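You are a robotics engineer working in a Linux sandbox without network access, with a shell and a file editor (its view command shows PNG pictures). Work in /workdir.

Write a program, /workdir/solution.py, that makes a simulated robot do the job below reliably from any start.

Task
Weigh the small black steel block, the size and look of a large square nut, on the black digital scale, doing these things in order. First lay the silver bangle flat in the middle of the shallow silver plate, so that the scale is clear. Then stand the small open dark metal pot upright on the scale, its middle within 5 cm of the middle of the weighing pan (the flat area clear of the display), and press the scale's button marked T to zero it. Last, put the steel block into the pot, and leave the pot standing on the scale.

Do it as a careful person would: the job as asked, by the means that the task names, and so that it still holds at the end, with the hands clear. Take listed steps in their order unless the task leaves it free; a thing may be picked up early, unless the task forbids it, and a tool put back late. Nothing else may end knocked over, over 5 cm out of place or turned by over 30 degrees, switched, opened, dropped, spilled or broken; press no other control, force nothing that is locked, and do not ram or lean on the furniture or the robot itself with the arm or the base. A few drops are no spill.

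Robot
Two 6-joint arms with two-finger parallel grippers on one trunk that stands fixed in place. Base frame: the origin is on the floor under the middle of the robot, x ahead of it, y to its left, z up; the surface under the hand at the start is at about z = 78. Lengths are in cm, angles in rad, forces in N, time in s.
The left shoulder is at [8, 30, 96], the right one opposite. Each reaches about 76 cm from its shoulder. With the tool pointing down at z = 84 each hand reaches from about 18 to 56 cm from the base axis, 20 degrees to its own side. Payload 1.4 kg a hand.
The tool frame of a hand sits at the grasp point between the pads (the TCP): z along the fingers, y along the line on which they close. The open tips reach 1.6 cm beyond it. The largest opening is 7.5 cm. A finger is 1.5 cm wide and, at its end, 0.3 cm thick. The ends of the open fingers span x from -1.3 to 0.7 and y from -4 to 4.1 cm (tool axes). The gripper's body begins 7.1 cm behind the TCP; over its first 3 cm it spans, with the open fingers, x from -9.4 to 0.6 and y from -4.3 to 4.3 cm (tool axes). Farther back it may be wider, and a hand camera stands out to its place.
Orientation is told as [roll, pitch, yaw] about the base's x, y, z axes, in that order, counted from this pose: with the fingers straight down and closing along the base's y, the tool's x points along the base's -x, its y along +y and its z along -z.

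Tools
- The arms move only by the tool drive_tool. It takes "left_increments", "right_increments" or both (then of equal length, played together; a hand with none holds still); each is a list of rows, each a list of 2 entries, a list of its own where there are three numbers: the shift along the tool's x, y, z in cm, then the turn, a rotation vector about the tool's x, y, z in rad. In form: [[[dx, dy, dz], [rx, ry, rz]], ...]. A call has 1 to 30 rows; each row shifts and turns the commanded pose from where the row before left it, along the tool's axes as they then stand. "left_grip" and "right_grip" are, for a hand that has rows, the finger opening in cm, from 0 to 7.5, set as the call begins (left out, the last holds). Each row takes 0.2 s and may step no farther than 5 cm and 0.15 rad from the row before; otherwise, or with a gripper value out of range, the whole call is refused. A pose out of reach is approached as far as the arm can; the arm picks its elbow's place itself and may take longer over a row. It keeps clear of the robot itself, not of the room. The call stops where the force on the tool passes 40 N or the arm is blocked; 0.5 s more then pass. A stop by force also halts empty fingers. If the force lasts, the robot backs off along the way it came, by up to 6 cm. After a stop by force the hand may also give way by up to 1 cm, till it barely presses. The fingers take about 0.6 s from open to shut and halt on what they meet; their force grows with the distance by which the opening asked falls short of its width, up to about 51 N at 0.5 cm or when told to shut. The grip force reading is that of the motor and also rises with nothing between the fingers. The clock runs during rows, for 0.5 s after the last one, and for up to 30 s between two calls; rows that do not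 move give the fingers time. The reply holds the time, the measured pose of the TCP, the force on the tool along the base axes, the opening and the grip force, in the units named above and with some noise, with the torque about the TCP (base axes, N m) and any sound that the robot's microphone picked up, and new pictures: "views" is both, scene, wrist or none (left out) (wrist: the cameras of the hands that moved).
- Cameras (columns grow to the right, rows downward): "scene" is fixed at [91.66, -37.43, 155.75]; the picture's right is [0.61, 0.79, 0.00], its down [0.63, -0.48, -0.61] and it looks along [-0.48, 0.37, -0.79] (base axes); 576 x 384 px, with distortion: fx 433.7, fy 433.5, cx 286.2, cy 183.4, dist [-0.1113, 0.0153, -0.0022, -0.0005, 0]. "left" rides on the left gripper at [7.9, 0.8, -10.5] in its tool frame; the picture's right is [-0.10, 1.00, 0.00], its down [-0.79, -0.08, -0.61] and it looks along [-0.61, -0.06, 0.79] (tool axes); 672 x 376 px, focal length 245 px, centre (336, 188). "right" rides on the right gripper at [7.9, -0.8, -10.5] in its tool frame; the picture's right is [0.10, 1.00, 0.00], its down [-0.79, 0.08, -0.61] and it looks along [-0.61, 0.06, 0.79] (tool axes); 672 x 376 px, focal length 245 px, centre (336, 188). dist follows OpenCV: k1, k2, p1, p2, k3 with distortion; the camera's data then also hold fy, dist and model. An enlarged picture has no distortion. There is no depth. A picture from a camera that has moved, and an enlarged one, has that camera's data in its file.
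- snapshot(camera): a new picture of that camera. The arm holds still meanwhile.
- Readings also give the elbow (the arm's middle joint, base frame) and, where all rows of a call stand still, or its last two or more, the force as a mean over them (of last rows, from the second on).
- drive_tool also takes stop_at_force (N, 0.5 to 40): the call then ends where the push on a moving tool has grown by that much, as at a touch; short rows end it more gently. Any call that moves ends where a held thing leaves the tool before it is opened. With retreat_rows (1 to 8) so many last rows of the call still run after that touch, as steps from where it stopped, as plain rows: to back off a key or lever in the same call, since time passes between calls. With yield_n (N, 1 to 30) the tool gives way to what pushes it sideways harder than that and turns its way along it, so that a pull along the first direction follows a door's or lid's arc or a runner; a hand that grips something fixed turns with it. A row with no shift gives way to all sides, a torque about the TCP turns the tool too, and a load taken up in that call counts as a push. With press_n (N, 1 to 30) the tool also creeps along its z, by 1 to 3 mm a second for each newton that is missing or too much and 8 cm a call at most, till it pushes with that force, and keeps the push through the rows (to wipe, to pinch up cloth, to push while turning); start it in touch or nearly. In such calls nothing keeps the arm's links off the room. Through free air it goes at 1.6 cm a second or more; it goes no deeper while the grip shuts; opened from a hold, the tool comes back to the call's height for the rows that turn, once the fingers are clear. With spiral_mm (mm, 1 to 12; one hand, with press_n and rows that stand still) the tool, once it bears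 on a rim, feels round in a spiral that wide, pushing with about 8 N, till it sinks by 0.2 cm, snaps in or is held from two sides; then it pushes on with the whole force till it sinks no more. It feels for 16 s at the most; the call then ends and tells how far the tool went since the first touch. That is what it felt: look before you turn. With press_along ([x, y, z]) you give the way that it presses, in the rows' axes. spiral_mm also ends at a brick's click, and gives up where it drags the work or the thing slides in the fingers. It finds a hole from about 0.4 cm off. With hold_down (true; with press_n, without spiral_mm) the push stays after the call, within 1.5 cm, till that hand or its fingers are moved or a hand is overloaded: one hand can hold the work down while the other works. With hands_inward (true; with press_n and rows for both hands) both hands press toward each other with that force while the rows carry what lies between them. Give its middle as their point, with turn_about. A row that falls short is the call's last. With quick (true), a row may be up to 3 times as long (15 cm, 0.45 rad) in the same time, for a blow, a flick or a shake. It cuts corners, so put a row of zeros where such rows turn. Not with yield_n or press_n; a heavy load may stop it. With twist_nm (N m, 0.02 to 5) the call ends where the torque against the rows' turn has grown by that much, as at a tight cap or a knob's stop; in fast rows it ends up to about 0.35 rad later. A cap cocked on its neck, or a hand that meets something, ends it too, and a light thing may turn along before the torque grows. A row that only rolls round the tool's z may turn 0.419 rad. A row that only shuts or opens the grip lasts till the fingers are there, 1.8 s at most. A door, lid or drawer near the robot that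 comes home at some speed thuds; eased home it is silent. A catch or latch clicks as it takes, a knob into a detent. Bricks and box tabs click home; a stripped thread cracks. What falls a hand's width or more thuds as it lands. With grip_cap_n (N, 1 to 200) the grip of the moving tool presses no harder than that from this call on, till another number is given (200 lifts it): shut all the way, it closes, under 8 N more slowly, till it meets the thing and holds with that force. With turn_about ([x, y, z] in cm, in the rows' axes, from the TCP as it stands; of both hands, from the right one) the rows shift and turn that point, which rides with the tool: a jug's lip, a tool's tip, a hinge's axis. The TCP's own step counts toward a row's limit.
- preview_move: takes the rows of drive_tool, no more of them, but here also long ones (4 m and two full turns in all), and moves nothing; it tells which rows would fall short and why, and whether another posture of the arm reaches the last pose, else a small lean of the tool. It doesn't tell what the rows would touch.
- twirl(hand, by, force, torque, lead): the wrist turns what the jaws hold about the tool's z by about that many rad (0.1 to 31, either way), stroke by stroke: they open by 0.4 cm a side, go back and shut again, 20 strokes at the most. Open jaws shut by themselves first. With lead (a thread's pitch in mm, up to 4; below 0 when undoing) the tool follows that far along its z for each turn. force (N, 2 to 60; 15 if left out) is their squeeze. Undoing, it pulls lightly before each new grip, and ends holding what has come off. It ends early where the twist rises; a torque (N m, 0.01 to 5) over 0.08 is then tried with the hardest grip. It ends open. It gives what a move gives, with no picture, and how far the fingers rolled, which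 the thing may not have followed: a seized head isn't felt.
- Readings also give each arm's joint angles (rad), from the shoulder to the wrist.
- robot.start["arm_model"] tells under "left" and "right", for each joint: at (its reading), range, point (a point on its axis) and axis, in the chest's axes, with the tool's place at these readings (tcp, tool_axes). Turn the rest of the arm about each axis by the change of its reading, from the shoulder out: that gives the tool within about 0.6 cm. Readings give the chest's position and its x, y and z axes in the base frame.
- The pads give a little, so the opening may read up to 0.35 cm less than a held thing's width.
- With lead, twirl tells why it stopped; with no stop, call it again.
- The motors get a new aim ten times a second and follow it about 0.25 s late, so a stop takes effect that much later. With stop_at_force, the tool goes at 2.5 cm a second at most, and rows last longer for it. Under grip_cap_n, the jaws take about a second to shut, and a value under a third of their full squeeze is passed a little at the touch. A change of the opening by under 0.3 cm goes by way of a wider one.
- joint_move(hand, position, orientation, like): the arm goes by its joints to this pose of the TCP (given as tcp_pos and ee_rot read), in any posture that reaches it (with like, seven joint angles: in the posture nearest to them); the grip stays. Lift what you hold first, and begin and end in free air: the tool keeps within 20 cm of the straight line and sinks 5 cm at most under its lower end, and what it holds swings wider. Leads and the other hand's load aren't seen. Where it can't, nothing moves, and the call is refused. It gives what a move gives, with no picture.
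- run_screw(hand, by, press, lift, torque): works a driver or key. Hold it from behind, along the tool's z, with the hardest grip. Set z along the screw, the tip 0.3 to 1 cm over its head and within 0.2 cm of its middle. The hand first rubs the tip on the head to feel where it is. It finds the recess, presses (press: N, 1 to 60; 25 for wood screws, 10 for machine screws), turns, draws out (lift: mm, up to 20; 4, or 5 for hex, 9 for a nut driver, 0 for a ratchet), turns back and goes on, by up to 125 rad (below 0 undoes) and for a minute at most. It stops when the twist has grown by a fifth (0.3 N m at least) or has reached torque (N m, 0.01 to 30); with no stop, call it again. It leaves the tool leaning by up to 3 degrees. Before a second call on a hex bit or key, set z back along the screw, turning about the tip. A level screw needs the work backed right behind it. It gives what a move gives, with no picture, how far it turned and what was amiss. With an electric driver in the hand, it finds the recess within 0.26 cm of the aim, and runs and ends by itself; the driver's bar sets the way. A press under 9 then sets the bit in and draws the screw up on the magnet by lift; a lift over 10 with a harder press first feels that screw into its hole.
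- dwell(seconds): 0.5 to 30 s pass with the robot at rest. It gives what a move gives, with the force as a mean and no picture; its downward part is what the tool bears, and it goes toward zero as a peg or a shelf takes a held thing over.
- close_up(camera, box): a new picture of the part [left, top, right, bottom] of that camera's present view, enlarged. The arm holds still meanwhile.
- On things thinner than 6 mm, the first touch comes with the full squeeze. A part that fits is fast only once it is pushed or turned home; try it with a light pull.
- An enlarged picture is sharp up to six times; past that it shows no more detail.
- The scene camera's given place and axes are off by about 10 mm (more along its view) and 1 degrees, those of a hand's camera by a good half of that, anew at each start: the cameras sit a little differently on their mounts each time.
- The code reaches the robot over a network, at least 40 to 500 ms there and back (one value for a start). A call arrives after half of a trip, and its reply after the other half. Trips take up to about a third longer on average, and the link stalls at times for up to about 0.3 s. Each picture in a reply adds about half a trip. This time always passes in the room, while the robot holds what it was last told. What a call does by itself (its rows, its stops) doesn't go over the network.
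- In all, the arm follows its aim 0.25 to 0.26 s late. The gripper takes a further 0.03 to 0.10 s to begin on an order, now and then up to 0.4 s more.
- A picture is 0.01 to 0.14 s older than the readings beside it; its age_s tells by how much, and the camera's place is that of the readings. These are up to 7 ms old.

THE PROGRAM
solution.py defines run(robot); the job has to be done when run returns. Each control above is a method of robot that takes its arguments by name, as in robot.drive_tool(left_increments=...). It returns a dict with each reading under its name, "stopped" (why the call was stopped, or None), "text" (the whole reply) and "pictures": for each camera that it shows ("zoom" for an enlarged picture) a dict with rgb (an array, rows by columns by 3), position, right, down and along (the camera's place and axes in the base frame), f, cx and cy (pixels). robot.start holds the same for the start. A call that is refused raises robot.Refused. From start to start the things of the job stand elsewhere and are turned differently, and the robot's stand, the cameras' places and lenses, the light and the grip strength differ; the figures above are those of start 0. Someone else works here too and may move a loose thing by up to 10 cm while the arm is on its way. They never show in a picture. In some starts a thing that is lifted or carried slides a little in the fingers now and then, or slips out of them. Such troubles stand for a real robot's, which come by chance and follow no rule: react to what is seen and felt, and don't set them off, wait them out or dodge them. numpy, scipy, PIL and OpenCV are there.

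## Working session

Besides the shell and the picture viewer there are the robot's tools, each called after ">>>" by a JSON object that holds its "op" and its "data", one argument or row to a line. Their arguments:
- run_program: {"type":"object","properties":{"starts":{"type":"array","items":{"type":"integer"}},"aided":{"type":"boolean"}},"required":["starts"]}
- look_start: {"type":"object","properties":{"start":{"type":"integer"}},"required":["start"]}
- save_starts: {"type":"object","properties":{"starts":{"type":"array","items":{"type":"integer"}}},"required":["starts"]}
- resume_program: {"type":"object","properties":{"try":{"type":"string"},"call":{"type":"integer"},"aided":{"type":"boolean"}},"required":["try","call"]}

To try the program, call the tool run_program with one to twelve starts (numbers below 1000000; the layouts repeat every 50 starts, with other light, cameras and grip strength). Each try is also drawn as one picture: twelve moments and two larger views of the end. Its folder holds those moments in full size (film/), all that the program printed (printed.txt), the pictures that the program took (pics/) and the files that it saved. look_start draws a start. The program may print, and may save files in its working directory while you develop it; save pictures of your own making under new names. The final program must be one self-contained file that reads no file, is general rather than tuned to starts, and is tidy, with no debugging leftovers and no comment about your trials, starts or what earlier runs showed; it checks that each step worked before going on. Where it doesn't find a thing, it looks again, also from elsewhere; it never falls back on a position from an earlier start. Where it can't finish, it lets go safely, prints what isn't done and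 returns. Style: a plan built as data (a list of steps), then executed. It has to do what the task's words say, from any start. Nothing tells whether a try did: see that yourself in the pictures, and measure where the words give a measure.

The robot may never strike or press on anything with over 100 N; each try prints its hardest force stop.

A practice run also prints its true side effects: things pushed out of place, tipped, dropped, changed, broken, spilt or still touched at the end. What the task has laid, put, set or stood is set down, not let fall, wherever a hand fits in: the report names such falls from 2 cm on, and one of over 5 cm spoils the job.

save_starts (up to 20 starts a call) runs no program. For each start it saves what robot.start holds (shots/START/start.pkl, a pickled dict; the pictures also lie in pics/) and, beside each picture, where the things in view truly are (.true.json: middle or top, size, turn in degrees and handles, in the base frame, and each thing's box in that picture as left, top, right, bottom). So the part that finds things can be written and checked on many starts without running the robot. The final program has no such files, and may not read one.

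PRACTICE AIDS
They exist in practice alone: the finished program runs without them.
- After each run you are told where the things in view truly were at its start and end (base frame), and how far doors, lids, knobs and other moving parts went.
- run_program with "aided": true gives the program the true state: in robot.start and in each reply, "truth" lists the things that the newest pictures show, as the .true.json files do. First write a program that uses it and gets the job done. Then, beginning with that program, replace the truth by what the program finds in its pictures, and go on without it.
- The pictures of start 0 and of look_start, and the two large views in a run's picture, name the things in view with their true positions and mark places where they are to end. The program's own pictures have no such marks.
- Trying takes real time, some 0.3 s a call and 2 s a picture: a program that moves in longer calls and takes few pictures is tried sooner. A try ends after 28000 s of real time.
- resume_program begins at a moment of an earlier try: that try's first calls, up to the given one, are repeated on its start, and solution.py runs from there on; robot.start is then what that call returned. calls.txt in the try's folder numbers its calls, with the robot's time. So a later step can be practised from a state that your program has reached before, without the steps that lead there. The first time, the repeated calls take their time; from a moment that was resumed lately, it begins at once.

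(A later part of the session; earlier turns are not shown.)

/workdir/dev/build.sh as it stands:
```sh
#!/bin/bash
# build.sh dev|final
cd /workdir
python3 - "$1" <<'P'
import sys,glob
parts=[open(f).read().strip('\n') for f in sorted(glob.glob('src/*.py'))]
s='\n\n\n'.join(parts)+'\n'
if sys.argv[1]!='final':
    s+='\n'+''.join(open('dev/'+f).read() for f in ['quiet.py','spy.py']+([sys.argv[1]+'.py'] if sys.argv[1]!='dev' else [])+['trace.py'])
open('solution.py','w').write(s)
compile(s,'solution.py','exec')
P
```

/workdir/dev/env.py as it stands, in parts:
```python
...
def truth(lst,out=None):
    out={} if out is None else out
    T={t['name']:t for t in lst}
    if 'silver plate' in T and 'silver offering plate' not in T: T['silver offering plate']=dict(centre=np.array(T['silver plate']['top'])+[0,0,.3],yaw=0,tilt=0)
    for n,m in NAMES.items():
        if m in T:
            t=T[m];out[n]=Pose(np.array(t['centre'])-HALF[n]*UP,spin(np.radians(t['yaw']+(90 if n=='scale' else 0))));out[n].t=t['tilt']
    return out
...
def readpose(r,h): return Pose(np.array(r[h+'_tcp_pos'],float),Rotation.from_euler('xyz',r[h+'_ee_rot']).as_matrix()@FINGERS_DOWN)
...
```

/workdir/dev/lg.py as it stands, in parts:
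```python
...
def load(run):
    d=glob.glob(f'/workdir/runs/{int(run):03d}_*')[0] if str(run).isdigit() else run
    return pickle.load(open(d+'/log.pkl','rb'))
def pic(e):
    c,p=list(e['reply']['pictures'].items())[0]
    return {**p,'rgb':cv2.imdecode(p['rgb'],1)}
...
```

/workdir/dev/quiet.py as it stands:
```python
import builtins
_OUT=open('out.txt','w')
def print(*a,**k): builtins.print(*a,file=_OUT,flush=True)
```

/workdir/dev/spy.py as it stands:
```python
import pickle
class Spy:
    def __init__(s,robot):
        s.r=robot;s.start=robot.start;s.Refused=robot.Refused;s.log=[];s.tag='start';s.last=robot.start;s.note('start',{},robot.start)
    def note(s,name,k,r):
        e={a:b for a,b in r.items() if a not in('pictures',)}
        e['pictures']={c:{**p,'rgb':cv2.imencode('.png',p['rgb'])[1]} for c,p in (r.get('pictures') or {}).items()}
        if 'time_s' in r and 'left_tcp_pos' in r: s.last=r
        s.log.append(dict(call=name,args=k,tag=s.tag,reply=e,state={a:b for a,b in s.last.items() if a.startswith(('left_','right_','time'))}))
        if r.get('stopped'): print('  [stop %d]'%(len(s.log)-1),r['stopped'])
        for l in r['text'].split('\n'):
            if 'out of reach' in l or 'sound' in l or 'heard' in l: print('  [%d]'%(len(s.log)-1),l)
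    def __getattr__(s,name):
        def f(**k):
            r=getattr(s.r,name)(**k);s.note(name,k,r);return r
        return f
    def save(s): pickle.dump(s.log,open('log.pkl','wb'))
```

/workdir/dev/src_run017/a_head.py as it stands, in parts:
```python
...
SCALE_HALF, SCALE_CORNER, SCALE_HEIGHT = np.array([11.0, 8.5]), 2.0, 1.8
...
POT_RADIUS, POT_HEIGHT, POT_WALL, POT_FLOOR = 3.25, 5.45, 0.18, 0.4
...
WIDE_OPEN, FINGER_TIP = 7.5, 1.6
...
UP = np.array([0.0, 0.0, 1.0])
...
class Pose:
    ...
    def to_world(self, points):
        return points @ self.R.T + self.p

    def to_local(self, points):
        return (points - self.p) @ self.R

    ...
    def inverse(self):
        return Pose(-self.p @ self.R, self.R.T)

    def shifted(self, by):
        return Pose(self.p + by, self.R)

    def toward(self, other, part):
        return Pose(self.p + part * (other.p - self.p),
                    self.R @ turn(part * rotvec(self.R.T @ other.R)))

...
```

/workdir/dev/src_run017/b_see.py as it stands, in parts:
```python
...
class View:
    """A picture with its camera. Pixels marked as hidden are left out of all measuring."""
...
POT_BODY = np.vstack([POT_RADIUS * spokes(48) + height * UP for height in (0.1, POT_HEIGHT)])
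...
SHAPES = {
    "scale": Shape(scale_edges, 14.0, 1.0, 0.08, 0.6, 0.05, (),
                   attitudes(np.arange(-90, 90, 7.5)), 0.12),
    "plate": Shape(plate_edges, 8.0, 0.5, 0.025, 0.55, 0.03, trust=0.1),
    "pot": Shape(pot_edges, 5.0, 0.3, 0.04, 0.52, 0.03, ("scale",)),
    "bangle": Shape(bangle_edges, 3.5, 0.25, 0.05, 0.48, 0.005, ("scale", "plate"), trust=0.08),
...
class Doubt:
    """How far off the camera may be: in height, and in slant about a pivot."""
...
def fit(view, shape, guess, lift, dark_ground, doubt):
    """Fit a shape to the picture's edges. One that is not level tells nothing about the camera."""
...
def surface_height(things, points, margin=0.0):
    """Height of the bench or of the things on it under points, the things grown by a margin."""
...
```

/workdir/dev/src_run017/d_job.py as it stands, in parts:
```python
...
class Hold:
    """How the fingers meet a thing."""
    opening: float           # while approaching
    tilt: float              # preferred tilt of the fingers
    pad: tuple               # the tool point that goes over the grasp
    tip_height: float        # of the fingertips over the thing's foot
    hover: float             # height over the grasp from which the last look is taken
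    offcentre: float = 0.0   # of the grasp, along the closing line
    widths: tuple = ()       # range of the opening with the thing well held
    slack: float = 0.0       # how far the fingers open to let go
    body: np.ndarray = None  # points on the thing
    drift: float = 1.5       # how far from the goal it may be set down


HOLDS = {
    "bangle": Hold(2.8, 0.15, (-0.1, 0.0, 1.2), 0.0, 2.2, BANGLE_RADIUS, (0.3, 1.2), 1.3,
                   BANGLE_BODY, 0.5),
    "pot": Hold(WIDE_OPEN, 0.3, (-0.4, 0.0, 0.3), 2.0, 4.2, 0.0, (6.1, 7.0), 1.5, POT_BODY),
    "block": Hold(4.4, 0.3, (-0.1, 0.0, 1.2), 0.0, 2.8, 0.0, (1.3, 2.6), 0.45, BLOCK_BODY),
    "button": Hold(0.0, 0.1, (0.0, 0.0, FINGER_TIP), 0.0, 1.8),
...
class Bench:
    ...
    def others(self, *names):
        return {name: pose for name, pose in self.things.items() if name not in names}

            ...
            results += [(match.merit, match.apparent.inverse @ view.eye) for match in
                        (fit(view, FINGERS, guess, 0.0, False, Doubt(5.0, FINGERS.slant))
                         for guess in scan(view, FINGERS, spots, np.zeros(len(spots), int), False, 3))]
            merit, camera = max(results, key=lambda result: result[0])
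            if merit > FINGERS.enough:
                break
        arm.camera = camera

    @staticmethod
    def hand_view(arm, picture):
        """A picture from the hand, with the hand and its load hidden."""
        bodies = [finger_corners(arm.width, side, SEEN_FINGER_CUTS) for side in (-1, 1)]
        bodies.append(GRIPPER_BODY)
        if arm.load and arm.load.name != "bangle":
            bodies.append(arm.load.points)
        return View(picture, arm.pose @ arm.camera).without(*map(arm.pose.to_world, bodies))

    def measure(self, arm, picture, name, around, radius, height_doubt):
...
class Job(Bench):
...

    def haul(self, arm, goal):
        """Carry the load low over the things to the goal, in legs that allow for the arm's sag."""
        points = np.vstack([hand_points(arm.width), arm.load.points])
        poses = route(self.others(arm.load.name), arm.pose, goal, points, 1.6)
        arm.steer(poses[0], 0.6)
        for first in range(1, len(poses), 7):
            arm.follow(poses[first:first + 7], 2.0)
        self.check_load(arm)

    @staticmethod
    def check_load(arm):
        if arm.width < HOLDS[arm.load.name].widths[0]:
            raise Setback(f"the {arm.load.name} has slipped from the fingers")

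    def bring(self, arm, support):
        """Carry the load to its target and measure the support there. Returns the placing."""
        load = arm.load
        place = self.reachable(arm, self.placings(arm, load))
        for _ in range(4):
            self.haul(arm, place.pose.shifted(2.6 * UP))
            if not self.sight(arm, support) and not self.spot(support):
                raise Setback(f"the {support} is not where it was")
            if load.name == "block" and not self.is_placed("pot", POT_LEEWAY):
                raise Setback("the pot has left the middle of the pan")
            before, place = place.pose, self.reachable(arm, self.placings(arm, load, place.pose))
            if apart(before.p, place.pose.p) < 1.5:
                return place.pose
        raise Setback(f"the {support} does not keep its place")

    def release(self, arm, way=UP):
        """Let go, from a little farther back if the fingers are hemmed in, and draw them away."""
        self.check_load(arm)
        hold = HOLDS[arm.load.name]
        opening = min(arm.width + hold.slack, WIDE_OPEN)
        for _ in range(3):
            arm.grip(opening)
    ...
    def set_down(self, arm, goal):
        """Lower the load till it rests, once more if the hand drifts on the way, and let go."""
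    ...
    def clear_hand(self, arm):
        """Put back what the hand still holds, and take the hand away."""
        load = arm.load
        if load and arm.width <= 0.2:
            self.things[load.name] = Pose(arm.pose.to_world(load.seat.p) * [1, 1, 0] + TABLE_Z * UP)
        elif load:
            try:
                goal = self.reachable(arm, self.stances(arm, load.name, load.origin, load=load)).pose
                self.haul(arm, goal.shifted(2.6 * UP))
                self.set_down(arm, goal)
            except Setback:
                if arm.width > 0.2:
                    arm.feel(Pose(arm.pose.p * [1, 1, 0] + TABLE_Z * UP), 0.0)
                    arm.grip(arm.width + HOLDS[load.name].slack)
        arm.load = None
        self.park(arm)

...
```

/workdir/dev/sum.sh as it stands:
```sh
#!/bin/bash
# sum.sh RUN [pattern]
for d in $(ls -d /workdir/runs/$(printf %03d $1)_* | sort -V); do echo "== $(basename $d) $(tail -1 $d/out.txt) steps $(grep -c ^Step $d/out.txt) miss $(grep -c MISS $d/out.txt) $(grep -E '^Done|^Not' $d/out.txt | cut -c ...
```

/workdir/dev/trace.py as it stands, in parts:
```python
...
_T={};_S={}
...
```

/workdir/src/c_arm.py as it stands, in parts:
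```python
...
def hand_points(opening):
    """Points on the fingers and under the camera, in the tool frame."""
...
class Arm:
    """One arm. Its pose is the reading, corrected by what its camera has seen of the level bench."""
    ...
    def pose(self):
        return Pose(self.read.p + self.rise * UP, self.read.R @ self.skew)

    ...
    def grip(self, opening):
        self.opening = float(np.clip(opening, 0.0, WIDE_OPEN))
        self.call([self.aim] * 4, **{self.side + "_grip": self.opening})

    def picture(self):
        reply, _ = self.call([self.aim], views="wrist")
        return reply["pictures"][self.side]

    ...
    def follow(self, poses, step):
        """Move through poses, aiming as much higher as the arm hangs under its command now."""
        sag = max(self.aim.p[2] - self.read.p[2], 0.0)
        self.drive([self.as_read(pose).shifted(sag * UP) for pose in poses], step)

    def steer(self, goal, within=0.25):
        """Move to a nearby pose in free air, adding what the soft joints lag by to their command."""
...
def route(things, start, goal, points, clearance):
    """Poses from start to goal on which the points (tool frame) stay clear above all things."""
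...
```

```bash
cd /workdir && cat > dev/heldpot.py <<'P'
from env import *
import os
from multiprocessing import Pool
def cases(d):
    L=load(d);out=[];cur=None
    for i,e in enumerate(L):
        if e['call']!='drive_tool': continue
        h='left' if 'left_increments' in e['args'] else 'right';r=e['reply'];w=r[h+'_grip_width']
        if not 6.1<w<7: cur=None;continue
        if not r['pictures']: continue
        T=truth(r.get('truth') or [])
        if 'seen' in e: s=e['seen'][0];eye=Pose(*s['eye'])
        elif cur: eye=readpose(r,h)@cur['mount']
        else: continue
        if cur is None:
            s=e['seen'][-1]
            if s['name']!='pot' or not s['best']: continue
            eye=Pose(*s['eye'])
            cur=dict(seat=eye.inverse@Pose(*s['best'][:2]),hidden=cv2.imdecode(s['hidden'],0),true=readpose(r,h).to_local(T['pot'].p),mount=readpose(r,h).inverse@eye)
            continue
        P=readpose(r,h)
        out.append((d[5:],i,e,eye,cur,P.R@(P.to_local(T['pot'].p)-cur['true']) if 'pot' in T else np.zeros(3)))
    return out
def one(d):
    res=[]
    for name,i,e,eye,cur,dv in cases(d):
        p=pic(e);v=View(p);v.eye=eye;v.hidden=cur['hidden'];seated=eye@cur['seat']
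        t=time.time()
        M=[fit(v,SHAPES['pot'],seated.shifted(-s*UP),0.0,dark,Doubt(0.3,0.05)) for s in np.arange(0,3.7,.6) for dark in (False,True)]
        stay=[m for m in M if np.linalg.norm(m.apparent.p-seated.p)<.6];go=[m for m in M if np.linalg.norm(m.apparent.p-seated.p)>=.6]
        a=max([m.merit for m in stay]+[0]);b=max(go,key=lambda m:m.merit)
        res.append((name,i,a,b.merit,b.apparent.p-seated.p,np.degrees(b.apparent.tilt),dv,time.time()-t))
    return res
if __name__=='__main__':
    runs=sys.argv[1] if len(sys.argv)>1 else '01[2-68]_* 020_*'
    D=[d for d in sorted(sum((glob.glob('runs/'+r) for r in runs.split()),[])) if os.path.exists(d+'/log.pkl')]
    R=sum(Pool(4).map(one,D),[])
    print(len(R),'pictures; stay merit quantiles',np.quantile([r[2] for r in R],[0,.05,.25,.5,1]),'other',np.quantile([r[3] for r in R],[0,.5,.75,.95,1]),'t',np.mean([r[-1] for r in R]))
    for r in R:
        if r[3]>r[2]-.1 or r[6][2]<-.8: print(r[0],r[1],'stay %.2f go %.2f'%r[2:4],r[4],'tilt %.0f'%r[5],'true',r[6])
P
python3 dev/heldpot.py
```

```text
75 pictures; stay merit quantiles [0.   0.28 0.72 0.75 0.88] other [0.22 0.56 0.74 0.78 0.84] t 0.4757669003804525
012_start52 134 stay 0.74 go 0.77 [ 0.58  0.52 -0.31] tilt 1 true [ 0.16  0.47 -0.08]
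012_start54 116 stay 0.74 go 0.71 [ 0.71  0.27 -0.34] tilt 0 true [ 0.5  -1.37 -0.16]
012_start55 119 stay 0.72 go 0.72 [ 0.45  0.65 -0.33] tilt 1 true [ 0.19 -0.41 -0.53]
012_start56 115 stay 0.82 go 0.77 [ 0.7   0.38 -0.33] tilt 1 true [ 0.18  0.01 -0.14]
012_start57 111 stay 0.72 go 0.77 [ 0.38  0.41 -0.5 ] tilt 1 true [ 0.13  0.15 -0.46]
012_start59 131 stay 0.79 go 0.74 [ 1.24  0.44 -0.37] tilt 1 true [ 0.35 -0.42 -0.19]
012_start62 124 stay 0.75 go 0.75 [ 0.44  0.57 -0.33] tilt 2 true [-0.02 -0.54 -0.28]
013_start63 106 stay 0.75 go 0.76 [ 0.54  0.5  -0.3 ] tilt 1 true [-0.08 -0.01 -0.14]
013_start64 113 stay 0.72 go 0.78 [ 0.49  0.44 -0.29] tilt 0 true [ 0.36 -0.43 -0.15]
014_start106 215 stay 0.74 go 0.74 [ 0.55  0.41 -0.37] tilt 1 true [ 0.09  0.03 -0.19]
014_start106 282 stay 0.69 go 0.68 [ 0.5   0.4  -0.33] tilt 1 true [ 0.03  0.08 -0.22]
014_start106 358 stay 0.72 go 0.75 [ 0.46  0.4  -0.32] tilt 2 true [ 0.08  0.05 -0.13]
014_start106 426 stay 0.73 go 0.71 [ 0.54  0.42 -0.35] tilt 1 true [ 0.05 -0.03 -0.21]
014_start107 209 stay 0.27 go 0.75 [ 0.37  0.36 -1.15] tilt 1 true [ 0.24  0.08 -1.21]
015_start108 245 stay 0.76 go 0.72 [ 0.6   0.14 -0.34] tilt 1 true [-1.28 -0.94 -0.69]
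015_start110 211 stay 0.62 go 0.56 [ 0.88  0.09 -0.49] tilt 2 true [ 0.88 -0.4  -0.61]
015_start110 215 stay 0.62 go 0.68 [ 0.95 -0.03 -0.54] tilt 2 true [ 0.86 -0.44 -0.68]
015_start110 220 stay 0.62 go 0.68 [ 0.85 -0.09 -0.5 ] tilt 3 true [ 0.78 -0.24 -0.68]
015_start110 224 stay 0.59 go 0.68 [ 1.22  0.03 -0.66] tilt 2 true [ 0.85 -0.48 -0.66]
015_start110 292 stay 0.44 go 0.35 [ 0.04 -0.15 -2.46] tilt 5 true [ 0.78 -0.49 -0.56]
015_start110 364 stay 0.23 go 0.77 [-0.18  0.05 -3.83] tilt 8 true [-0.57 -1.27 -3.55]
015_start110 368 stay 0.31 go 0.78 [-0.13  0.06 -3.84] tilt 7 true [-0.49 -1.44 -3.67]
015_start110 373 stay 0.28 go 0.79 [ 0.03  0.23 -3.84] tilt 4 true [-0.54 -0.87 -3.7 ]
015_start110 431 stay 0.73 go 0.71 [ 0.64  0.25 -0.32] tilt 0 true [ 0.14 -0.43 -0.14]
015_start114 197 stay 0.21 go 0.40 [ 0.31 -0.44 -0.55] tilt 115 true [ 1.68  0.41 -0.37]
015_start118 197 stay 0.73 go 0.27 [ 0.06 -0.01 -1.29] tilt 4 true [-1.18 -0.79 -0.88]
015_start118 201 stay 0.77 go 0.33 [ 0.42  0.66 -0.05] tilt 5 true [-1.17 -0.85 -0.81]
016_start157 111 stay 0.73 go 0.75 [ 0.5   0.49 -0.31] tilt 0 true [ 0.2   0.06 -0.29]
016_start159 128 stay 0.77 go 0.74 [ 0.75  0.33 -0.31] tilt 1 true [ 0.29 -0.4  -0.08]
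016_start162 125 stay 0.74 go 0.77 [ 0.48  0.55 -0.31] tilt 1 true [-0.04 -0.45 -0.16]
016_start163 131 stay 0.73 go 0.76 [ 0.54  0.46 -0.31] tilt 0 true [-0.04  0.05 -0.09]
016_start166 155 stay 0.66 go 0.79 [ 0.35  0.2  -0.58] tilt 0 true [-0.1   0.33 -0.91]
016_start166 159 stay 0.74 go 0.42 [ 0.11  0.1  -1.93] tilt 4 true [-0.22  0.28 -0.91]
020_start227 139 stay 0.00 go 0.84 [-1.05 -0.73 -1.9 ] tilt 2 true [-1.03 -0.91 -2.38]
020_start70 114 stay 0.74 go 0.75 [ 0.51  0.48 -0.28] tilt 1 true [ 0.08 -0.17 -0.26]
020_start74 114 stay 0.78 go 0.69 [ 0.59  0.43 -0.31] tilt 1 true [ 0.11 -0.27 -0.2 ]
```

```bash
cd /workdir && python3 - <<'P'
p='src/d_job.py';s=open(p).read()
def sub(old,new):
    global s
    assert s.count(old)==1,old
    s=s.replace(old,new)
sub('''    drift: float = 1.5       # how far from the goal it may be set down
''','''    drift: float = 1.5       # how far from the goal it may be set down
    slide: float = 0.0       # how far it can slide down and still be held
''')
sub('''    "pot": Hold(WIDE_OPEN, 0.3, (-0.4, 0.0, 0.3), 2.0, 4.2, 0.0, (6.1, 7.0), 1.5, POT_BODY),
''','''    "pot": Hold(WIDE_OPEN, 0.3, (-0.4, 0.0, 0.3), 2.0, 4.2, 0.0, (6.1, 7.0), 1.5, POT_BODY,
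                slide=4.0),
''')
sub('''    def hand_view(arm, picture):
        """A picture from the hand, with the hand and its load hidden."""
''','''    def hand_view(arm, picture, sought=None):
        """A picture from the hand, with the hand hidden, and its load too unless that is sought."""
''')
sub('''        if arm.load and arm.load.name != "bangle":
''','''        if arm.load and arm.load.name not in ("bangle", sought):
''')
old=s[s.index('    def haul(self, arm, goal):'):s.index('    @staticmethod\n    def check_load')]
sub(old,'''    def haul(self, arm, goal):
        """Carry the load low over the things to the goal, in legs that allow for the arm's sag.

        A load that can slide goes in short legs. Returns by how much its slides have raised the goal.
        """
        points = np.vstack([hand_points(arm.width), arm.load.points])
        poses = route(self.others(arm.load.name), arm.pose, goal, points, 1.6)
        leg = 2 if HOLDS[arm.load.name].slide else 7
        arm.steer(poses[0], 0.6)
        raised = self.keep_aloft(arm)
        for first in range(1, len(poses), leg):
            arm.follow([pose.shifted(raised * UP) for pose in poses[first:first + leg]], 2.0)
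            raised += self.keep_aloft(arm)
        return raised

    def keep_aloft(self, arm):
        """Raise the hand by as much as its load is seen to have slid down. Returns that height."""
        self.check_load(arm)
        load, shape, raised = arm.load, SHAPES[arm.load.name], 0.0
        while raised < HOLDS[load.name].slide:
            view, seated = self.hand_view(arm, arm.picture(), load.name), arm.pose @ load.seat
            matches = [fit(view, shape, seated.shifted(-sink * UP), 0.0, dark, Doubt(0.3, 0.05))
                       for sink in np.arange(0.0, HOLDS[load.name].slide, 2 * shape.grid)
                       for dark in (False, True)]
            best = max(matches, key=lambda match: match.merit - (match.apparent.tilt > 0.35))
            sink = seated.p[2] - best.apparent.p[2]
            if best.merit < shape.enough or sink < 0.6:
                break
            load.seat = Pose(arm.pose.to_local(best.apparent.p), load.seat.R)
            arm.steer(arm.pose.shifted(sink * UP), 0.6)
            self.check_load(arm)
            raised += sink
        return raised

''')
sub('''                self.haul(arm, goal.shifted(2.6 * UP))
                self.set_down(arm, goal)
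''','''                raised = self.haul(arm, goal.shifted(2.6 * UP))
                self.set_down(arm, goal.shifted(raised * UP))
''')
open(p,'w').write(s)
P
cat >> dev/trace.py <<'P'
_ka=Job.keep_aloft
def _k(j,a):
    r=_ka(j,a)
    if a.load.name=='pot' and 'pot' in _T:
        P=(a.pose@a.load.seat).p;under=surface_height(j.others('pot'),P,3.3)
        print('  [%d] aloft raised %.2f  believed-true'%(len(_S['spy'].log)-1,r),P-_T['pot'],'true gap %.1f'%(_T['pot'][2]-under),'RAISED' if r else '')
    return r
Job.keep_aloft=_k
P
cat > dev/exp6.py <<'P'
# ---- dev: let the pot slide in the fingers (open for a moment, shut again) before a random leg
import random as _random
_SL={}
_follow=Arm.follow
def _fo(a,poses,step):
    job=_S['job']
    if a.load and a.load.name=='pot' and not _SL.get('done'):
        if 'rng' not in _SL:
            _SL['rng']=g=_random.Random(int(job.scene.grey.sum()));_SL['gap']=g.uniform(-6,12);_SL['part']=g.uniform(0,1)
        P=a.pose.to_world(a.load.seat.p)
        gap=(np.abs(job.things['scale'].to_local(P)[:2])-SCALE_HALF).max()-POT_RADIUS
        if gap<_SL['gap']+2:
            _SL['done']=1
            _follow(a,[a.pose.toward(poses[-1],_SL['part'])],step)
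            z=_T['pot'].copy();a.grip(a.width+.5);a.grip(0.0);a.picture()
            print('SLID gap %.1f part %.2f'%(gap,_SL['part']),z,'->',_T['pot'],'tilt',_T.get('pott'),'w',a.width)
            return _follow(a,poses[-1:],step)
    _follow(a,poses,step)
Arm.follow=_fo
P
dev/build.sh exp6
```

```text
(no output)
```

>>> {"op": "run_program", "data": {
  "starts": [227,277,120,121,122,123,124,125,130,131],
  "aided": true
}}

```text
start 227: the program ran to its end; ended at 559 s after 360 calls; force stops 0; side effects: none; picture: runs/021_start227/film.png
truly, at the start (base frame, cm): silver bangle middle [61.7, 5.0, 80.1], turned -90.0 degrees; silver plate top [62.8, 27.0, 78.5], turned -10.0 degrees; punch pot middle [64.1, -21.5, 80.7], turned -108.0 degrees; scale pan top [61.7, 5.0, 79.8], turned -90.0 degrees; scale tare button middle [51.3, -0.5, 79.9], slid to -0.0 (shut 0.0, open 0.2); steel die block middle [44.9, 29.3, 78.8], turned -94.0 degrees; scale middle [59.9, 5.0, 78.9], turned -90.0 degrees; middle left upper drawer middle [42.7, -7.5, 63.7], slid to 0.0 (shut 0.0, open 34.0); silver offering plate middle [62.8, 27.0, 78.8], turned -10.0 degrees
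truly, at the end (base frame, cm): silver bangle middle [62.7, 27.0, 78.8], turned -50.0 degrees; silver plate top [62.8, 27.0, 78.5], turned -10.0 degrees; punch pot middle [62.0, 5.5, 82.5], turned -70.0 degrees; scale pan top [61.7, 5.0, 79.8], turned -90.0 degrees; scale tare button middle [51.3, -0.5, 79.9], slid to -0.0 (shut 0.0, open 0.2); steel die block middle [63.3, 4.9, 81.0], turned -114.0 degrees
truly, parts that move: scale tare button slides from 0 (shut) to 2 (open) mm: -0 at the start, -0 to 2 on the way, -0 at the end; middle left upper drawer slides from 0 (shut) to 340 (open) mm: 0 at the start, 0 to 0 on the way, 0 at the end; far left upper drawer slides from 0 (shut) to 340 (open) mm: 0 at the start, 0 to 0 on the way, 0 at the end; middle left lower drawer slides from 0 (shut) to 340 (open) mm: 0 at the start, 0 to 0 on the way, 0 at the end; far left lower drawer slides from 0 (shut) to 340 (open) mm: 0 at the start, 0 to 0 on the way, 0 at the end

start 277: the program ran to its end; ended at 665 s after 474 calls; force stops 0; side effects: none; picture: runs/021_start277/film.png
truly, at the start (base frame, cm): silver bangle middle [61.7, 5.0, 80.1], turned -90.0 degrees; silver plate top [62.8, 27.0, 78.5], turned -10.0 degrees; punch pot middle [64.1, -21.5, 80.7], turned -108.0 degrees; scale pan top [61.7, 5.0, 79.8], turned -90.0 degrees; scale tare button middle [51.3, -0.5, 79.9], slid to -0.0 (shut 0.0, open 0.2); steel die block middle [44.9, 29.3, 78.8], turned -94.0 degrees; scale middle [59.9, 5.0, 78.9], turned -90.0 degrees; middle left upper drawer middle [42.7, -7.5, 63.7], slid to 0.0 (shut 0.0, open 34.0)
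truly, at the end (base frame, cm): silver bangle middle [62.3, 5.0, 80.1], turned -57.0 degrees; silver plate top [62.8, 27.0, 78.5], turned -10.0 degrees; punch pot middle [64.1, -21.5, 80.7], turned -108.0 degrees; scale pan top [61.7, 5.0, 79.8], turned -90.0 degrees; scale tare button middle [51.3, -0.5, 79.9], slid to -0.0 (shut 0.0, open 0.2); steel die block middle [44.9, 29.3, 78.8], turned -94.0 degrees
truly, parts that move: scale tare button slides from 0 (shut) to 2 (open) mm: -0 at the start, -0 to -0 on the way, -0 at the end; middle left upper drawer slides from 0 (shut) to 340 (open) mm: 0 at the start, 0 to 0 on the way, 0 at the end; far left upper drawer slides from 0 (shut) to 340 (open) mm: 0 at the start, 0 to 0 on the way, 0 at the end; middle left lower drawer slides from 0 (shut) to 340 (open) mm: 0 at the start, 0 to 0 on the way, 0 at the end

start 120: the program ran to its end; ended at 392 s after 250 calls; force stops 0; side effects: none; picture: runs/021_start120/film.png
truly, at the start (base frame, cm): silver bangle middle [43.8, 1.4, 80.1], turned -90.0 degrees; silver plate top [36.9, 30.7, 78.5], turned 87.0 degrees; punch pot middle [44.6, -18.5, 80.7], turned -106.0 degrees; scale pan top [43.8, 1.4, 79.8], turned -90.0 degrees; scale tare button middle [33.4, -4.1, 79.9], slid to -0.0 (shut 0.0, open 0.2); steel die block middle [22.5, 13.5, 78.8], turned -65.0 degrees; silver offering plate middle [36.9, 30.7, 78.8], turned 87.0 degrees; scale middle [42.0, 1.4, 78.9], turned -90.0 degrees; middle left upper drawer middle [37.7, -7.5, 63.7], slid to 0.0 (shut 0.0, open 34.0)
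truly, at the end (base frame, cm): silver bangle middle [37.0, 30.8, 78.8], turned -51.0 degrees; silver plate top [36.9, 30.7, 78.5], turned 87.0 degrees; punch pot middle [42.2, 0.6, 82.5], turned -77.0 degrees; scale pan top [43.8, 1.4, 79.8], turned -90.0 degrees; scale tare button middle [33.4, -4.1, 79.9], slid to -0.0 (shut 0.0, open 0.2); steel die block middle [42.7, 0.4, 81.0], turned -40.0 degrees; silver offering plate middle [36.9, 30.7, 78.8], turned 87.0 degrees; scale middle [42.0, 1.4, 78.9], turned -90.0 degrees
truly, parts that move: scale tare button slides from 0 (shut) to 2 (open) mm: -0 at the start, -0 to 2 on the way, -0 at the end; middle left upper drawer slides from 0 (shut) to 340 (open) mm: 0 at the start, 0 to 0 on the way, 0 at the end; far left upper drawer slides from 0 (shut) to 340 (open) mm: 0 at the start, 0 to 0 on the way, 0 at the end; far left lower drawer slides from 0 (shut) to 340 (open) mm: 0 at the start, 0 to 0 on the way, 0 at the end; middle left lower drawer slides from 0 (shut) to 340 (open) mm: 0 at the start, 0 to 0 on the way, 0 at the end

start 121: the program ran to its end; ended at 416 s after 264 calls; force stops 0; side effects: none; picture: runs/021_start121/film.png
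truly, at the start (base frame, cm): silver bangle middle [42.1, 0.0, 80.1], turned -90.0 degrees; silver plate top [49.1, 22.6, 78.5], turned -112.0 degrees; punch pot middle [43.6, -21.9, 80.7], turned 173.0 degrees; scale pan top [42.1, 0.0, 79.8], turned -90.0 degrees; scale tare button middle [31.7, -5.5, 79.9], slid to -0.0 (shut 0.0, open 0.2); steel die block middle [31.0, 22.5, 78.8], turned -154.0 degrees; scale middle [40.3, 0.0, 78.9], turned -90.0 degrees; silver offering plate middle [49.1, 22.6, 78.8], turned -112.0 degrees; middle left upper drawer middle [42.7, -12.5, 63.7], slid to 0.0 (shut 0.0, open 34.0)
truly, at the end (base frame, cm): silver bangle middle [49.3, 22.7, 78.8], turned -63.0 degrees; silver plate top [49.1, 22.4, 78.5], turned -112.0 degrees; punch pot middle [41.1, -0.1, 82.5], turned -158.0 degrees; scale pan top [42.1, 0.0, 79.8], turned -90.0 degrees; scale tare button middle [31.7, -5.5, 79.9], slid to -0.0 (shut 0.0, open 0.2); steel die block middle [41.4, -0.3, 81.0], turned 139.0 degrees; silver offering plate middle [49.1, 22.4, 78.8], turned -112.0 degrees; scale middle [40.3, 0.0, 78.9], turned -90.0 degrees
truly, parts that move: scale tare button slides from 0 (shut) to 2 (open) mm: -0 at the start, -0 to 2 on the way, -0 at the end; middle left upper drawer slides from 0 (shut) to 340 (open) mm: 0 at the start, 0 to 0 on the way, 0 at the end; far left upper drawer slides from 0 (shut) to 340 (open) mm: 0 at the start, 0 to 0 on the way, 0 at the end; middle left lower drawer slides from 0 (shut) to 340 (open) mm: 0 at the start, 0 to 0 on the way, 0 at the end; far left lower drawer slides from 0 (shut) to 340 (open) mm: 0 at the start, 0 to 0 on the way, 0 at the end

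start 122: the program ran to its end; ended at 479 s after 323 calls; force stops 0; side effects: none; picture: runs/021_start122/film.png
truly, at the start (base frame, cm): silver bangle middle [48.8, -7.2, 80.1], turned -90.0 degrees; silver plate top [53.6, 23.2, 78.5], turned 117.0 degrees; punch pot middle [58.6, -31.6, 80.7], turned 23.0 degrees; scale pan top [48.8, -7.2, 79.8], turned -90.0 degrees; scale tare button middle [38.4, -12.7, 79.9], slid to -0.0 (shut 0.0, open 0.2); steel die block middle [37.4, 9.4, 78.8], turned 99.0 degrees; scale middle [47.0, -7.2, 78.9], turned -90.0 degrees; silver offering plate middle [53.6, 23.2, 78.8], turned 117.0 degrees; middle left upper drawer middle [42.7, -12.5, 63.7], slid to 0.0 (shut 0.0, open 34.0)
truly, at the end (base frame, cm): silver bangle middle [53.3, 23.3, 78.8], turned -87.0 degrees; silver plate top [53.6, 23.2, 78.5], turned 117.0 degrees; punch pot middle [48.9, -6.9, 82.5], turned 58.0 degrees; scale pan top [48.8, -7.2, 79.8], turned -90.0 degrees; scale tare button middle [38.4, -12.7, 79.9], slid to -0.0 (shut 0.0, open 0.2); steel die block middle [49.6, -7.4, 81.0], turned 135.0 degrees; silver offering plate middle [53.6, 23.2, 78.8], turned 117.0 degrees; scale middle [47.0, -7.2, 78.9], turned -90.0 degrees
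truly, parts that move: scale tare button slides from 0 (shut) to 2 (open) mm: -0 at the start, -0 to 2 on the way, -0 at the end; middle left upper drawer slides from 0 (shut) to 340 (open) mm: 0 at the start, 0 to 0 on the way, 0 at the end; far left upper drawer slides from 0 (shut) to 340 (open) mm: 0 at the start, 0 to 0 on the way, 0 at the end; middle left lower drawer slides from 0 (shut) to 340 (open) mm: 0 at the start, 0 to 0 on the way, 0 at the end; far left lower drawer slides from 0 (shut) to 340 (open) mm: 0 at the start, 0 to 0 on the way, 0 at the end

start 123: the program ran to its end; ended at 399 s after 277 calls; force stops 0; side effects: none; picture: runs/021_start123/film.png
truly, at the start (base frame, cm): silver bangle middle [40.6, -5.0, 80.1], turned -90.0 degrees; silver plate top [50.5, 23.1, 78.5], turned 176.0 degrees; punch pot middle [36.9, -26.8, 80.7], turned 180.0 degrees; scale pan top [40.6, -5.0, 79.8], turned -90.0 degrees; scale tare button middle [30.2, -10.5, 79.9], slid to -0.0 (shut 0.0, open 0.2); steel die block middle [37.7, 17.8, 78.8], turned 177.0 degrees; scale middle [38.8, -5.0, 78.9], turned -90.0 degrees; silver offering plate middle [50.5, 23.1, 78.8], turned 176.0 degrees; middle left upper drawer middle [42.7, -17.5, 63.7], slid to 0.0 (shut 0.0, open 34.0)
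truly, at the end (base frame, cm): silver bangle middle [50.6, 23.0, 78.8], turned -55.0 degrees; silver plate top [50.5, 23.0, 78.5], turned 176.0 degrees; punch pot middle [40.7, -4.7, 82.5], turned -127.0 degrees; scale pan top [40.6, -5.0, 79.8], turned -90.0 degrees; scale tare button middle [30.2, -10.5, 79.9], slid to -0.0 (shut 0.0, open 0.2); steel die block middle [41.0, -5.1, 81.0], turned 134.0 degrees; silver offering plate middle [50.5, 23.0, 78.8], turned 176.0 degrees; scale middle [38.8, -5.0, 78.9], turned -90.0 degrees; far left upper drawer middle [42.7, 39.5, 63.7], slid to 0.0 (shut 0.0, open 34.0)
truly, parts that move: scale tare button slides from 0 (shut) to 2 (open) mm: -0 at the start, -0 to 2 on the way, -0 at the end; middle left upper drawer slides from 0 (shut) to 340 (open) mm: 0 at the start, 0 to 0 on the way, 0 at the end; far left upper drawer slides from 0 (shut) to 340 (open) mm: 0 at the start, 0 to 0 on the way, 0 at the end; middle left lower drawer slides from 0 (shut) to 340 (open) mm: 0 at the start, 0 to 0 on the way, 0 at the end; far left lower drawer slides from 0 (shut) to 340 (open) mm: 0 at the start, 0 to 0 on the way, 0 at the end

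start 124: the program ran to its end; ended at 376 s after 258 calls; force stops 0; side effects: none; picture: runs/021_start124/film.png
truly, at the start (base frame, cm): silver bangle middle [43.8, -4.3, 80.1], turned -90.0 degrees; silver plate top [44.3, 18.1, 78.5], turned -171.0 degrees; punch pot middle [44.0, -26.3, 80.7], turned 143.0 degrees; scale pan top [43.8, -4.3, 79.8], turned -90.0 degrees; scale tare button middle [33.4, -9.8, 79.9], slid to -0.0 (shut 0.0, open 0.2); steel die block middle [22.8, 20.2, 78.8], turned 53.0 degrees; silver offering plate middle [44.3, 18.1, 78.8], turned -171.0 degrees; scale middle [42.0, -4.3, 78.9], turned -90.0 degrees; middle left upper drawer middle [37.7, -7.5, 63.7], slid to 0.0 (shut 0.0, open 34.0)
truly, at the end (base frame, cm): silver bangle middle [44.3, 17.9, 78.8], turned -71.0 degrees; silver plate top [44.3, 18.0, 78.5], turned -171.0 degrees; punch pot middle [43.1, -4.3, 82.5], turned 171.0 degrees; scale pan top [43.8, -4.3, 79.8], turned -90.0 degrees; scale tare button middle [33.4, -9.8, 79.9], slid to -0.0 (shut 0.0, open 0.2); steel die block middle [43.6, -5.1, 81.0], turned -46.0 degrees; silver offering plate middle [44.3, 18.0, 78.8], turned -171.0 degrees; scale middle [42.0, -4.3, 78.9], turned -90.0 degrees
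truly, parts that move: scale tare button slides from 0 (shut) to 2 (open) mm: -0 at the start, -0 to 2 on the way, -0 at the end; middle left upper drawer slides from 0 (shut) to 340 (open) mm: 0 at the start, 0 to 0 on the way, 0 at the end; far left lower drawer slides from 0 (shut) to 340 (open) mm: 0 at the start, 0 to 0 on the way, 0 at the end; middle left lower drawer slides from 0 (shut) to 340 (open) mm: 0 at the start, 0 to 0 on the way, 0 at the end; far left upper drawer slides from 0 (shut) to 340 (open) mm: 0 at the start, 0 to 0 on the way, 0 at the end

start 125: the program ran to its end; ended at 491 s after 363 calls; force stops 0; side effects: none; picture: runs/021_start125/film.png
truly, at the start (base frame, cm): silver bangle middle [59.6, 5.0, 80.1], turned -90.0 degrees; silver plate top [61.9, 30.6, 78.5], turned -112.0 degrees; punch pot middle [57.9, -12.7, 80.7], turned 147.0 degrees; scale pan top [59.6, 5.0, 79.8], turned -90.0 degrees; scale tare button middle [49.2, -0.5, 79.9], slid to -0.0 (shut 0.0, open 0.2); steel die block middle [43.1, 31.6, 78.8], turned -62.0 degrees; scale middle [57.8, 5.0, 78.9], turned -90.0 degrees; middle left upper drawer middle [42.7, -7.5, 63.7], slid to 0.0 (shut 0.0, open 34.0); silver offering plate middle [61.9, 30.6, 78.8], turned -112.0 degrees
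truly, at the end (base frame, cm): silver bangle middle [62.3, 30.7, 78.8], turned -47.0 degrees; silver plate top [61.9, 30.4, 78.5], turned -112.0 degrees; punch pot middle [59.8, 5.1, 82.5], turned -174.0 degrees; scale pan top [59.6, 5.0, 79.8], turned -90.0 degrees; scale tare button middle [49.2, -0.5, 79.9], slid to -0.0 (shut 0.0, open 0.2); steel die block middle [61.0, 4.1, 81.0], turned -23.0 degrees
truly, parts that move: scale tare button slides from 0 (shut) to 2 (open) mm: -0 at the start, -0 to 2 on the way, -0 at the end; middle left upper drawer slides from 0 (shut) to 340 (open) mm: 0 at the start, 0 to 0 on the way, 0 at the end; far left upper drawer slides from 0 (shut) to 340 (open) mm: 0 at the start, 0 to 0 on the way, 0 at the end; middle left lower drawer slides from 0 (shut) to 340 (open) mm: 0 at the start, 0 to 0 on the way, 0 at the end; far left lower drawer slides from 0 (shut) to 340 (open) mm: 0 at the start, 0 to 0 on the way, 0 at the end

start 130: the program ran to its end; ended at 389 s after 272 calls; force stops 0; side effects: none; picture: runs/021_start130/film.png
truly, at the start (base frame, cm): silver bangle middle [48.8, -9.6, 80.1], turned -90.0 degrees; silver plate top [43.6, 17.8, 78.5], turned -167.0 degrees; punch pot middle [68.4, -19.1, 80.7], turned 45.0 degrees; scale pan top [48.8, -9.6, 79.8], turned -90.0 degrees; scale tare button middle [38.4, -15.1, 79.9], slid to -0.0 (shut 0.0, open 0.2); steel die block middle [31.9, 2.8, 78.8], turned -64.0 degrees; silver offering plate middle [43.6, 17.8, 78.8], turned -167.0 degrees; scale middle [47.0, -9.6, 78.9], turned -90.0 degrees; middle left upper drawer middle [42.7, -7.5, 63.7], slid to 0.0 (shut 0.0, open 34.0)
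truly, at the end (base frame, cm): silver bangle middle [43.9, 17.4, 78.8], turned -51.0 degrees; silver plate top [43.5, 17.5, 78.5], turned -167.0 degrees; punch pot middle [49.2, -9.3, 82.5], turned 58.0 degrees; scale pan top [48.8, -9.6, 79.8], turned -90.0 degrees; scale tare button middle [38.4, -15.1, 79.9], slid to -0.0 (shut 0.0, open 0.2); steel die block middle [49.6, -9.1, 81.0], turned -150.0 degrees; silver offering plate middle [43.5, 17.5, 78.8], turned -167.0 degrees; scale middle [47.0, -9.6, 78.9], turned -90.0 degrees
truly, parts that move: scale tare button slides from 0 (shut) to 2 (open) mm: -0 at the start, -0 to 2 on the way, -0 at the end; middle left upper drawer slides from 0 (shut) to 340 (open) mm: 0 at the start, 0 to 0 on the way, 0 at the end; far left upper drawer slides from 0 (shut) to 340 (open) mm: 0 at the start, 0 to 0 on the way, 0 at the end; middle left lower drawer slides from 0 (shut) to 340 (open) mm: 0 at the start, 0 to 0 on the way, 0 at the end

start 131: the program ran to its end; ended at 507 s after 380 calls; force stops 0; side effects: none; picture: runs/021_start131/film.png
truly, at the start (base frame, cm): silver bangle middle [55.0, 5.0, 80.1], turned -90.0 degrees; silver plate top [68.5, 33.1, 78.5], turned 130.0 degrees; punch pot middle [53.9, -22.8, 80.7], turned -109.0 degrees; scale pan top [55.0, 5.0, 79.8], turned -90.0 degrees; scale tare button middle [44.6, -0.5, 79.9], slid to -0.0 (shut 0.0, open 0.2); steel die block middle [36.5, 16.7, 78.8], turned 162.0 degrees; scale middle [53.2, 5.0, 78.9], turned -90.0 degrees; middle left upper drawer middle [42.7, -7.5, 63.7], slid to 0.0 (shut 0.0, open 34.0)
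truly, at the end (base frame, cm): silver bangle middle [68.8, 33.1, 78.8], turned -54.0 degrees; silver plate top [68.5, 33.1, 78.5], turned 130.0 degrees; punch pot middle [55.3, 4.6, 82.5], turned -118.0 degrees; scale pan top [55.2, 4.9, 79.8], turned -89.0 degrees; scale tare button middle [44.9, -0.8, 79.9], slid to -0.0 (shut 0.0, open 0.2); steel die block middle [56.1, 4.2, 81.0], turned 156.0 degrees
truly, parts that move: scale tare button slides from 0 (shut) to 2 (open) mm: -0 at the start, -0 to 2 on the way, -0 at the end; middle left upper drawer slides from 0 (shut) to 340 (open) mm: 0 at the start, 0 to 0 on the way, 0 at the end; far left upper drawer slides from 0 (shut) to 340 (open) mm: 0 at the start, 0 to 0 on the way, 0 at the end; middle left lower drawer slides from 0 (shut) to 340 (open) mm: 0 at the start, 0 to 0 on the way, 0 at the end; far left lower drawer slides from 0 (shut) to 340 (open) mm: 0 at the start, 0 to 0 on the way, 0 at the end
```

```bash
cd /workdir && dev/build.sh final; dev/sum.sh 21 "SLID|RAISED|true scale" 7; cut -c1-140 runs/021_start277/out.txt | head -48
```

```text
== 021_start120 calls 251 time 389.2 steps 4 miss 0 Done: the block is in the pot on the zeroed scale.
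SLID gap -5.9 part 0.44 [43.4  -2.9  81.55] -> [42.5  -3.4  79.85] tilt 0 w 6.22
== 021_start121 calls 265 time 412.4 steps 4 miss 1 Done: the block is in the pot on the zeroed scale.
SLID gap 10.5 part 0.00 [ 42.7  -22.1   79.55] -> [ 41.9  -22.3   78.05] tilt 0 w 6.43
  [125] aloft raised 2.07  believed-true [ 0.74  0.52 -0.31] true gap 3.5 RAISED
== 021_start122 calls 324 time 477.2 steps 5 miss 0 Done: the block is in the pot on the zeroed scale.
SLID gap 2.9 part 0.80 [ 52.7  -18.8   81.45] -> [ 52.7  -19.1   77.95] tilt 0 w 0.0
Setback: the pot has slipped from the fingers
== 021_start123 calls 278 time 396.6 steps 4 miss 4 Done: the block is in the pot on the zeroed scale.
SLID gap 12.4 part 0.93 [ 31.3  -25.    79.95] -> [ 30.7  -25.1   78.05] tilt 0 w 6.54
  [123] aloft raised 1.99  believed-true [-0.06  0.59  0.04] true gap 2.0 RAISED
== 021_start124 calls 259 time 373.9 steps 4 miss 0 Done: the block is in the pot on the zeroed scale.
SLID gap 6.6 part 0.19 [ 42.5  -22.    80.25] -> [ 41.7  -22.1   78.05] tilt 0 w 6.38
  [120] aloft raised 2.99  believed-true [ 0.69  0.29 -0.27] true gap 3.5 RAISED
== 021_start125 calls 364 time 489.8 steps 6 miss 1 Done: the block is in the pot on the zeroed scale.
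SLID gap -0.1 part 0.88 [57.8  -3.3  81.45] -> [54.7  -6.   78.95] tilt 23 w 0.0
Setback: the pot has slipped from the fingers
Setback: the fingers did not close well on the pot
== 021_start130 calls 273 time 387.0 steps 4 miss 2 Done: the block is in the pot on the zeroed scale.
SLID gap 7.5 part 0.99 [ 64.3  -18.    78.65] -> [ 63.4  -18.1   78.05] tilt 0 w 6.42
  [118] aloft raised 0.80  believed-true [-0.08  0.62  0.13] true gap 1.2 RAISED
== 021_start131 calls 381 time 505.3 steps 6 miss 1 Done: the block is in the pot on the zeroed scale.
  [stop 147] stopped in row 10 (right hand): the held thing left the tool; the commanded pose is now the measured one
Setback: right arm: stopped in row 10 (right hand): the held thing left the tool; the commanded pose is now the measured one
  [189] aloft raised 1.16  believed-true [ 0.03 -0.99  0.18] true gap 0.7 RAISED
SLID gap 0.3 part 0.10 [52.3  -6.6  82.75] -> [52.1  -6.8  77.95] tilt 0 w 0.0
Setback: the pot has slipped from the fingers
   true scale [53.2  5.  78. ] -> [53.1  5.3 78.5] tilt 4
   true scale [53.1  5.3 78.5] -> [53.4  5.  78.7] tilt 6
== 021_start227 calls 361 time 555.6 steps 5 miss 7 Done: the block is in the pot on the zeroed scale.
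SLID gap 4.4 part 0.31 [61.1  -9.9  80.65] -> [ 59.1  -11.7   77.95] tilt 0 w 0.01
Setback: the pot has slipped from the fingers
== 021_start277 calls 475 time 663.8 steps 6 miss 21 Not done: lay the bangle flat in the middle of the plate; st
Setback: the left arm cannot get there
Setback: the left arm cannot get there
Setback: the left arm cannot get there
Setback: the right arm cannot get there
Setback: the left arm cannot get there
Setback: the left arm cannot get there
  [3] scene  scale  m0.93 v1.00 n0.44 err [-2.88  2.95  0.  ]   
  [4] zoom   scale  m0.92 v1.00 n0.41 err [-3.7   3.31  0.  ]   
  [5] scene  plate  m0.91 v1.00 n0.55 at [59.73 30.46 78.  ]   
  [6] zoom   plate  m0.51 v1.00 n0.44 at [59.88 30.43 78.  ]   MISS
  [7] zoom   plate  m0.52 v1.00 n0.48 at [53.63  6.23 78.  ]   MISS
  mount left [  7.49   0.92 -10.74] calls 3
  [12] left   scale  m0.96 v0.89 n0.48 err [-0.05 -0.51  0.  ] lift -0.10 slant [0.8 1.3]  
  [15] left   plate  m0.14 v0.98 n0.12 err [-23.81 -13.01   0.  ] lift -0.03 slant [ 0.  -0.1]  MISS
  [15] left   plate  m0.61 v0.54 n0.60 err [ -7.39 -20.29   0.  ] lift -0.05 slant [0.5 0.2]  
  [17] scene  pot    m0.96 v1.00 n0.52 err [ 0.49 -1.11  0.05]   
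  [18] zoom   pot    m0.88 v1.00 n0.45 err [ 0.53 -1.13  0.05]   
  [19] scene  bangle m0.98 v1.00 n0.42 err [ 0.38 -0.65  0.12]   
  [20] zoom   bangle m0.81 v1.00 n0.29 err [ 0.49 -0.71  0.12]   
  [21] scene  block  m0.98 v1.00 n0.54 err [-0.36  0.2   0.  ]   
  [22] zoom   block  m0.87 v1.00 n0.49 err [-0.42  0.22  0.  ]   
Step: lay the bangle flat in the middle of the plate
  [27] left   scale  m0.95 v0.69 n0.56 err [ 0.36 -0.31  0.  ] lift 0.10 slant [-0.  -0.9]  
  [27] left   plate  m0.62 v0.71 n0.59 err [ -5.09 -21.41   0.  ] lift 0.69 slant [-0.2 -0.4]  
  [27] left   plate  m0.62 v0.99 n0.62 err [  2.23 -25.61   0.  ] lift -0.78 slant [1.1 1.7]  
  [27] left   bangle m0.63 v1.00 n0.34 err [-0.44  0.25  0.12] lift -0.12 slant [0. 0.]  
  [27] left   bangle m0.64 v1.00 n0.39 err [-0.43  0.24  0.12] lift -0.13 slant [0. 0.]  
  [33] left   scale  m0.94 v0.58 n0.00 err [ 0.56 -0.06  0.  ] lift -0.45 slant [0.3 0.3]  
  [33] left   plate  m0.62 v0.82 n0.57 err [ -1.08 -21.66   0.  ] lift 0.91 slant [-0.5 -0.7]  
  [33] left   plate  m0.62 v0.91 n0.62 err [  3.17 -24.72   0.  ] lift -0.89 slant [-0.8 -0. ]  
  [33] left   bangle m0.47 v0.98 n0.38 err [-0.78  0.3   0.12] lift -0.22 slant [0. 0.]  MISS
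  [33] left   bangle m0.47 v0.98 n0.38 err [-0.78  0.3   0.12] lift -0.22 slant [0. 0.]  MISS
  [54] feel True [ 0.12 -0.05 -0.71] rise -0.75
   true bangle [61.7   5.   79.68] -> [60.5   5.4  79.78] tilt 1
  [55] grip left 0.62 tilt 35 r 59
  [56] left   bangle m0.80 v0.83 n0.42 err [ 0.69 -0.15  0.02] lift -0.10 slant [0.1 0.1]  
  [62] left   plate  m0.61 v0.87 n0.59 err [  1.43 -21.56   0.  ] lift -0.17 slant [ 0.3 -0.9]  
  [62] left   plate  m0.59 v0.74 n0.54 err [  7.8  -28.05   0.  ] lift -0.31 slant [0.4 0.4]  
Setback: the left arm cannot get there
  [94] feel True [ 0.35 -0.22  0.1 ] rise 0.23
  [98] zoom   scale  m0.92 v1.00 n0.41 err [-0.14 -0.48  0.  ]   
  [99] zoom   plate  m0.53 v1.00 n0.51 err [  3.02 -21.45   0.  ]   MISS
  [100] scene  plate  m0.90 v1.00 n0.53 err [ 0.51 -0.3   0.  ]   
  [101] zoom   plate  m0.49 v1.00 n0.45 err [ 0.67 -0.32  0.  ]   MISS
  [102] zoom   plate  m0.53 v1.00 n0.52 err [ -6.44 -25.04   0.  ]   MISS
  [105] left   plate  m0.65 v1.00 n0.64 err [  1.79 -21.63   0.  ] lift -1.01 slant [0.5 0.6]  
  [105] left   plate  m0.64 v0.95 n0.63 err [  2.69 -25.54   0.  ] lift -0.97 slant [1.5 0.7]  
  [107] zoom   pot    m0.87 v1.00 n0.48 err [ 0.45 -1.14  0.05]   
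  [108] zoom   bangle m0.81 v1.00 n0.31 err [ 0.39 -0.7   0.12]  UP 0 0s 
  [109] zoom   block  m0.86 v1.00 n0.50 err [-0.53  0.29  0.  ]   
  [112] left   scale  m0.95 v0.73 n0.66 err [ 0.21 -0.25  0.  ] lift 1.17 slant [-0.9  1.2]  
  [112] left   plate  m0.66 v0.94 n0.66 err [  4.25 -21.36   0.  ] lift -0.85 slant [-0.1  0.6]  
  [112] left   bangle m0.65 v1.00 n0.37 err [ 1.46 -0.86  0.12] lift 0.10 slant [-0. -0.] UP 0 0s 
Step: lay the bangle flat in the middle of the plate
```

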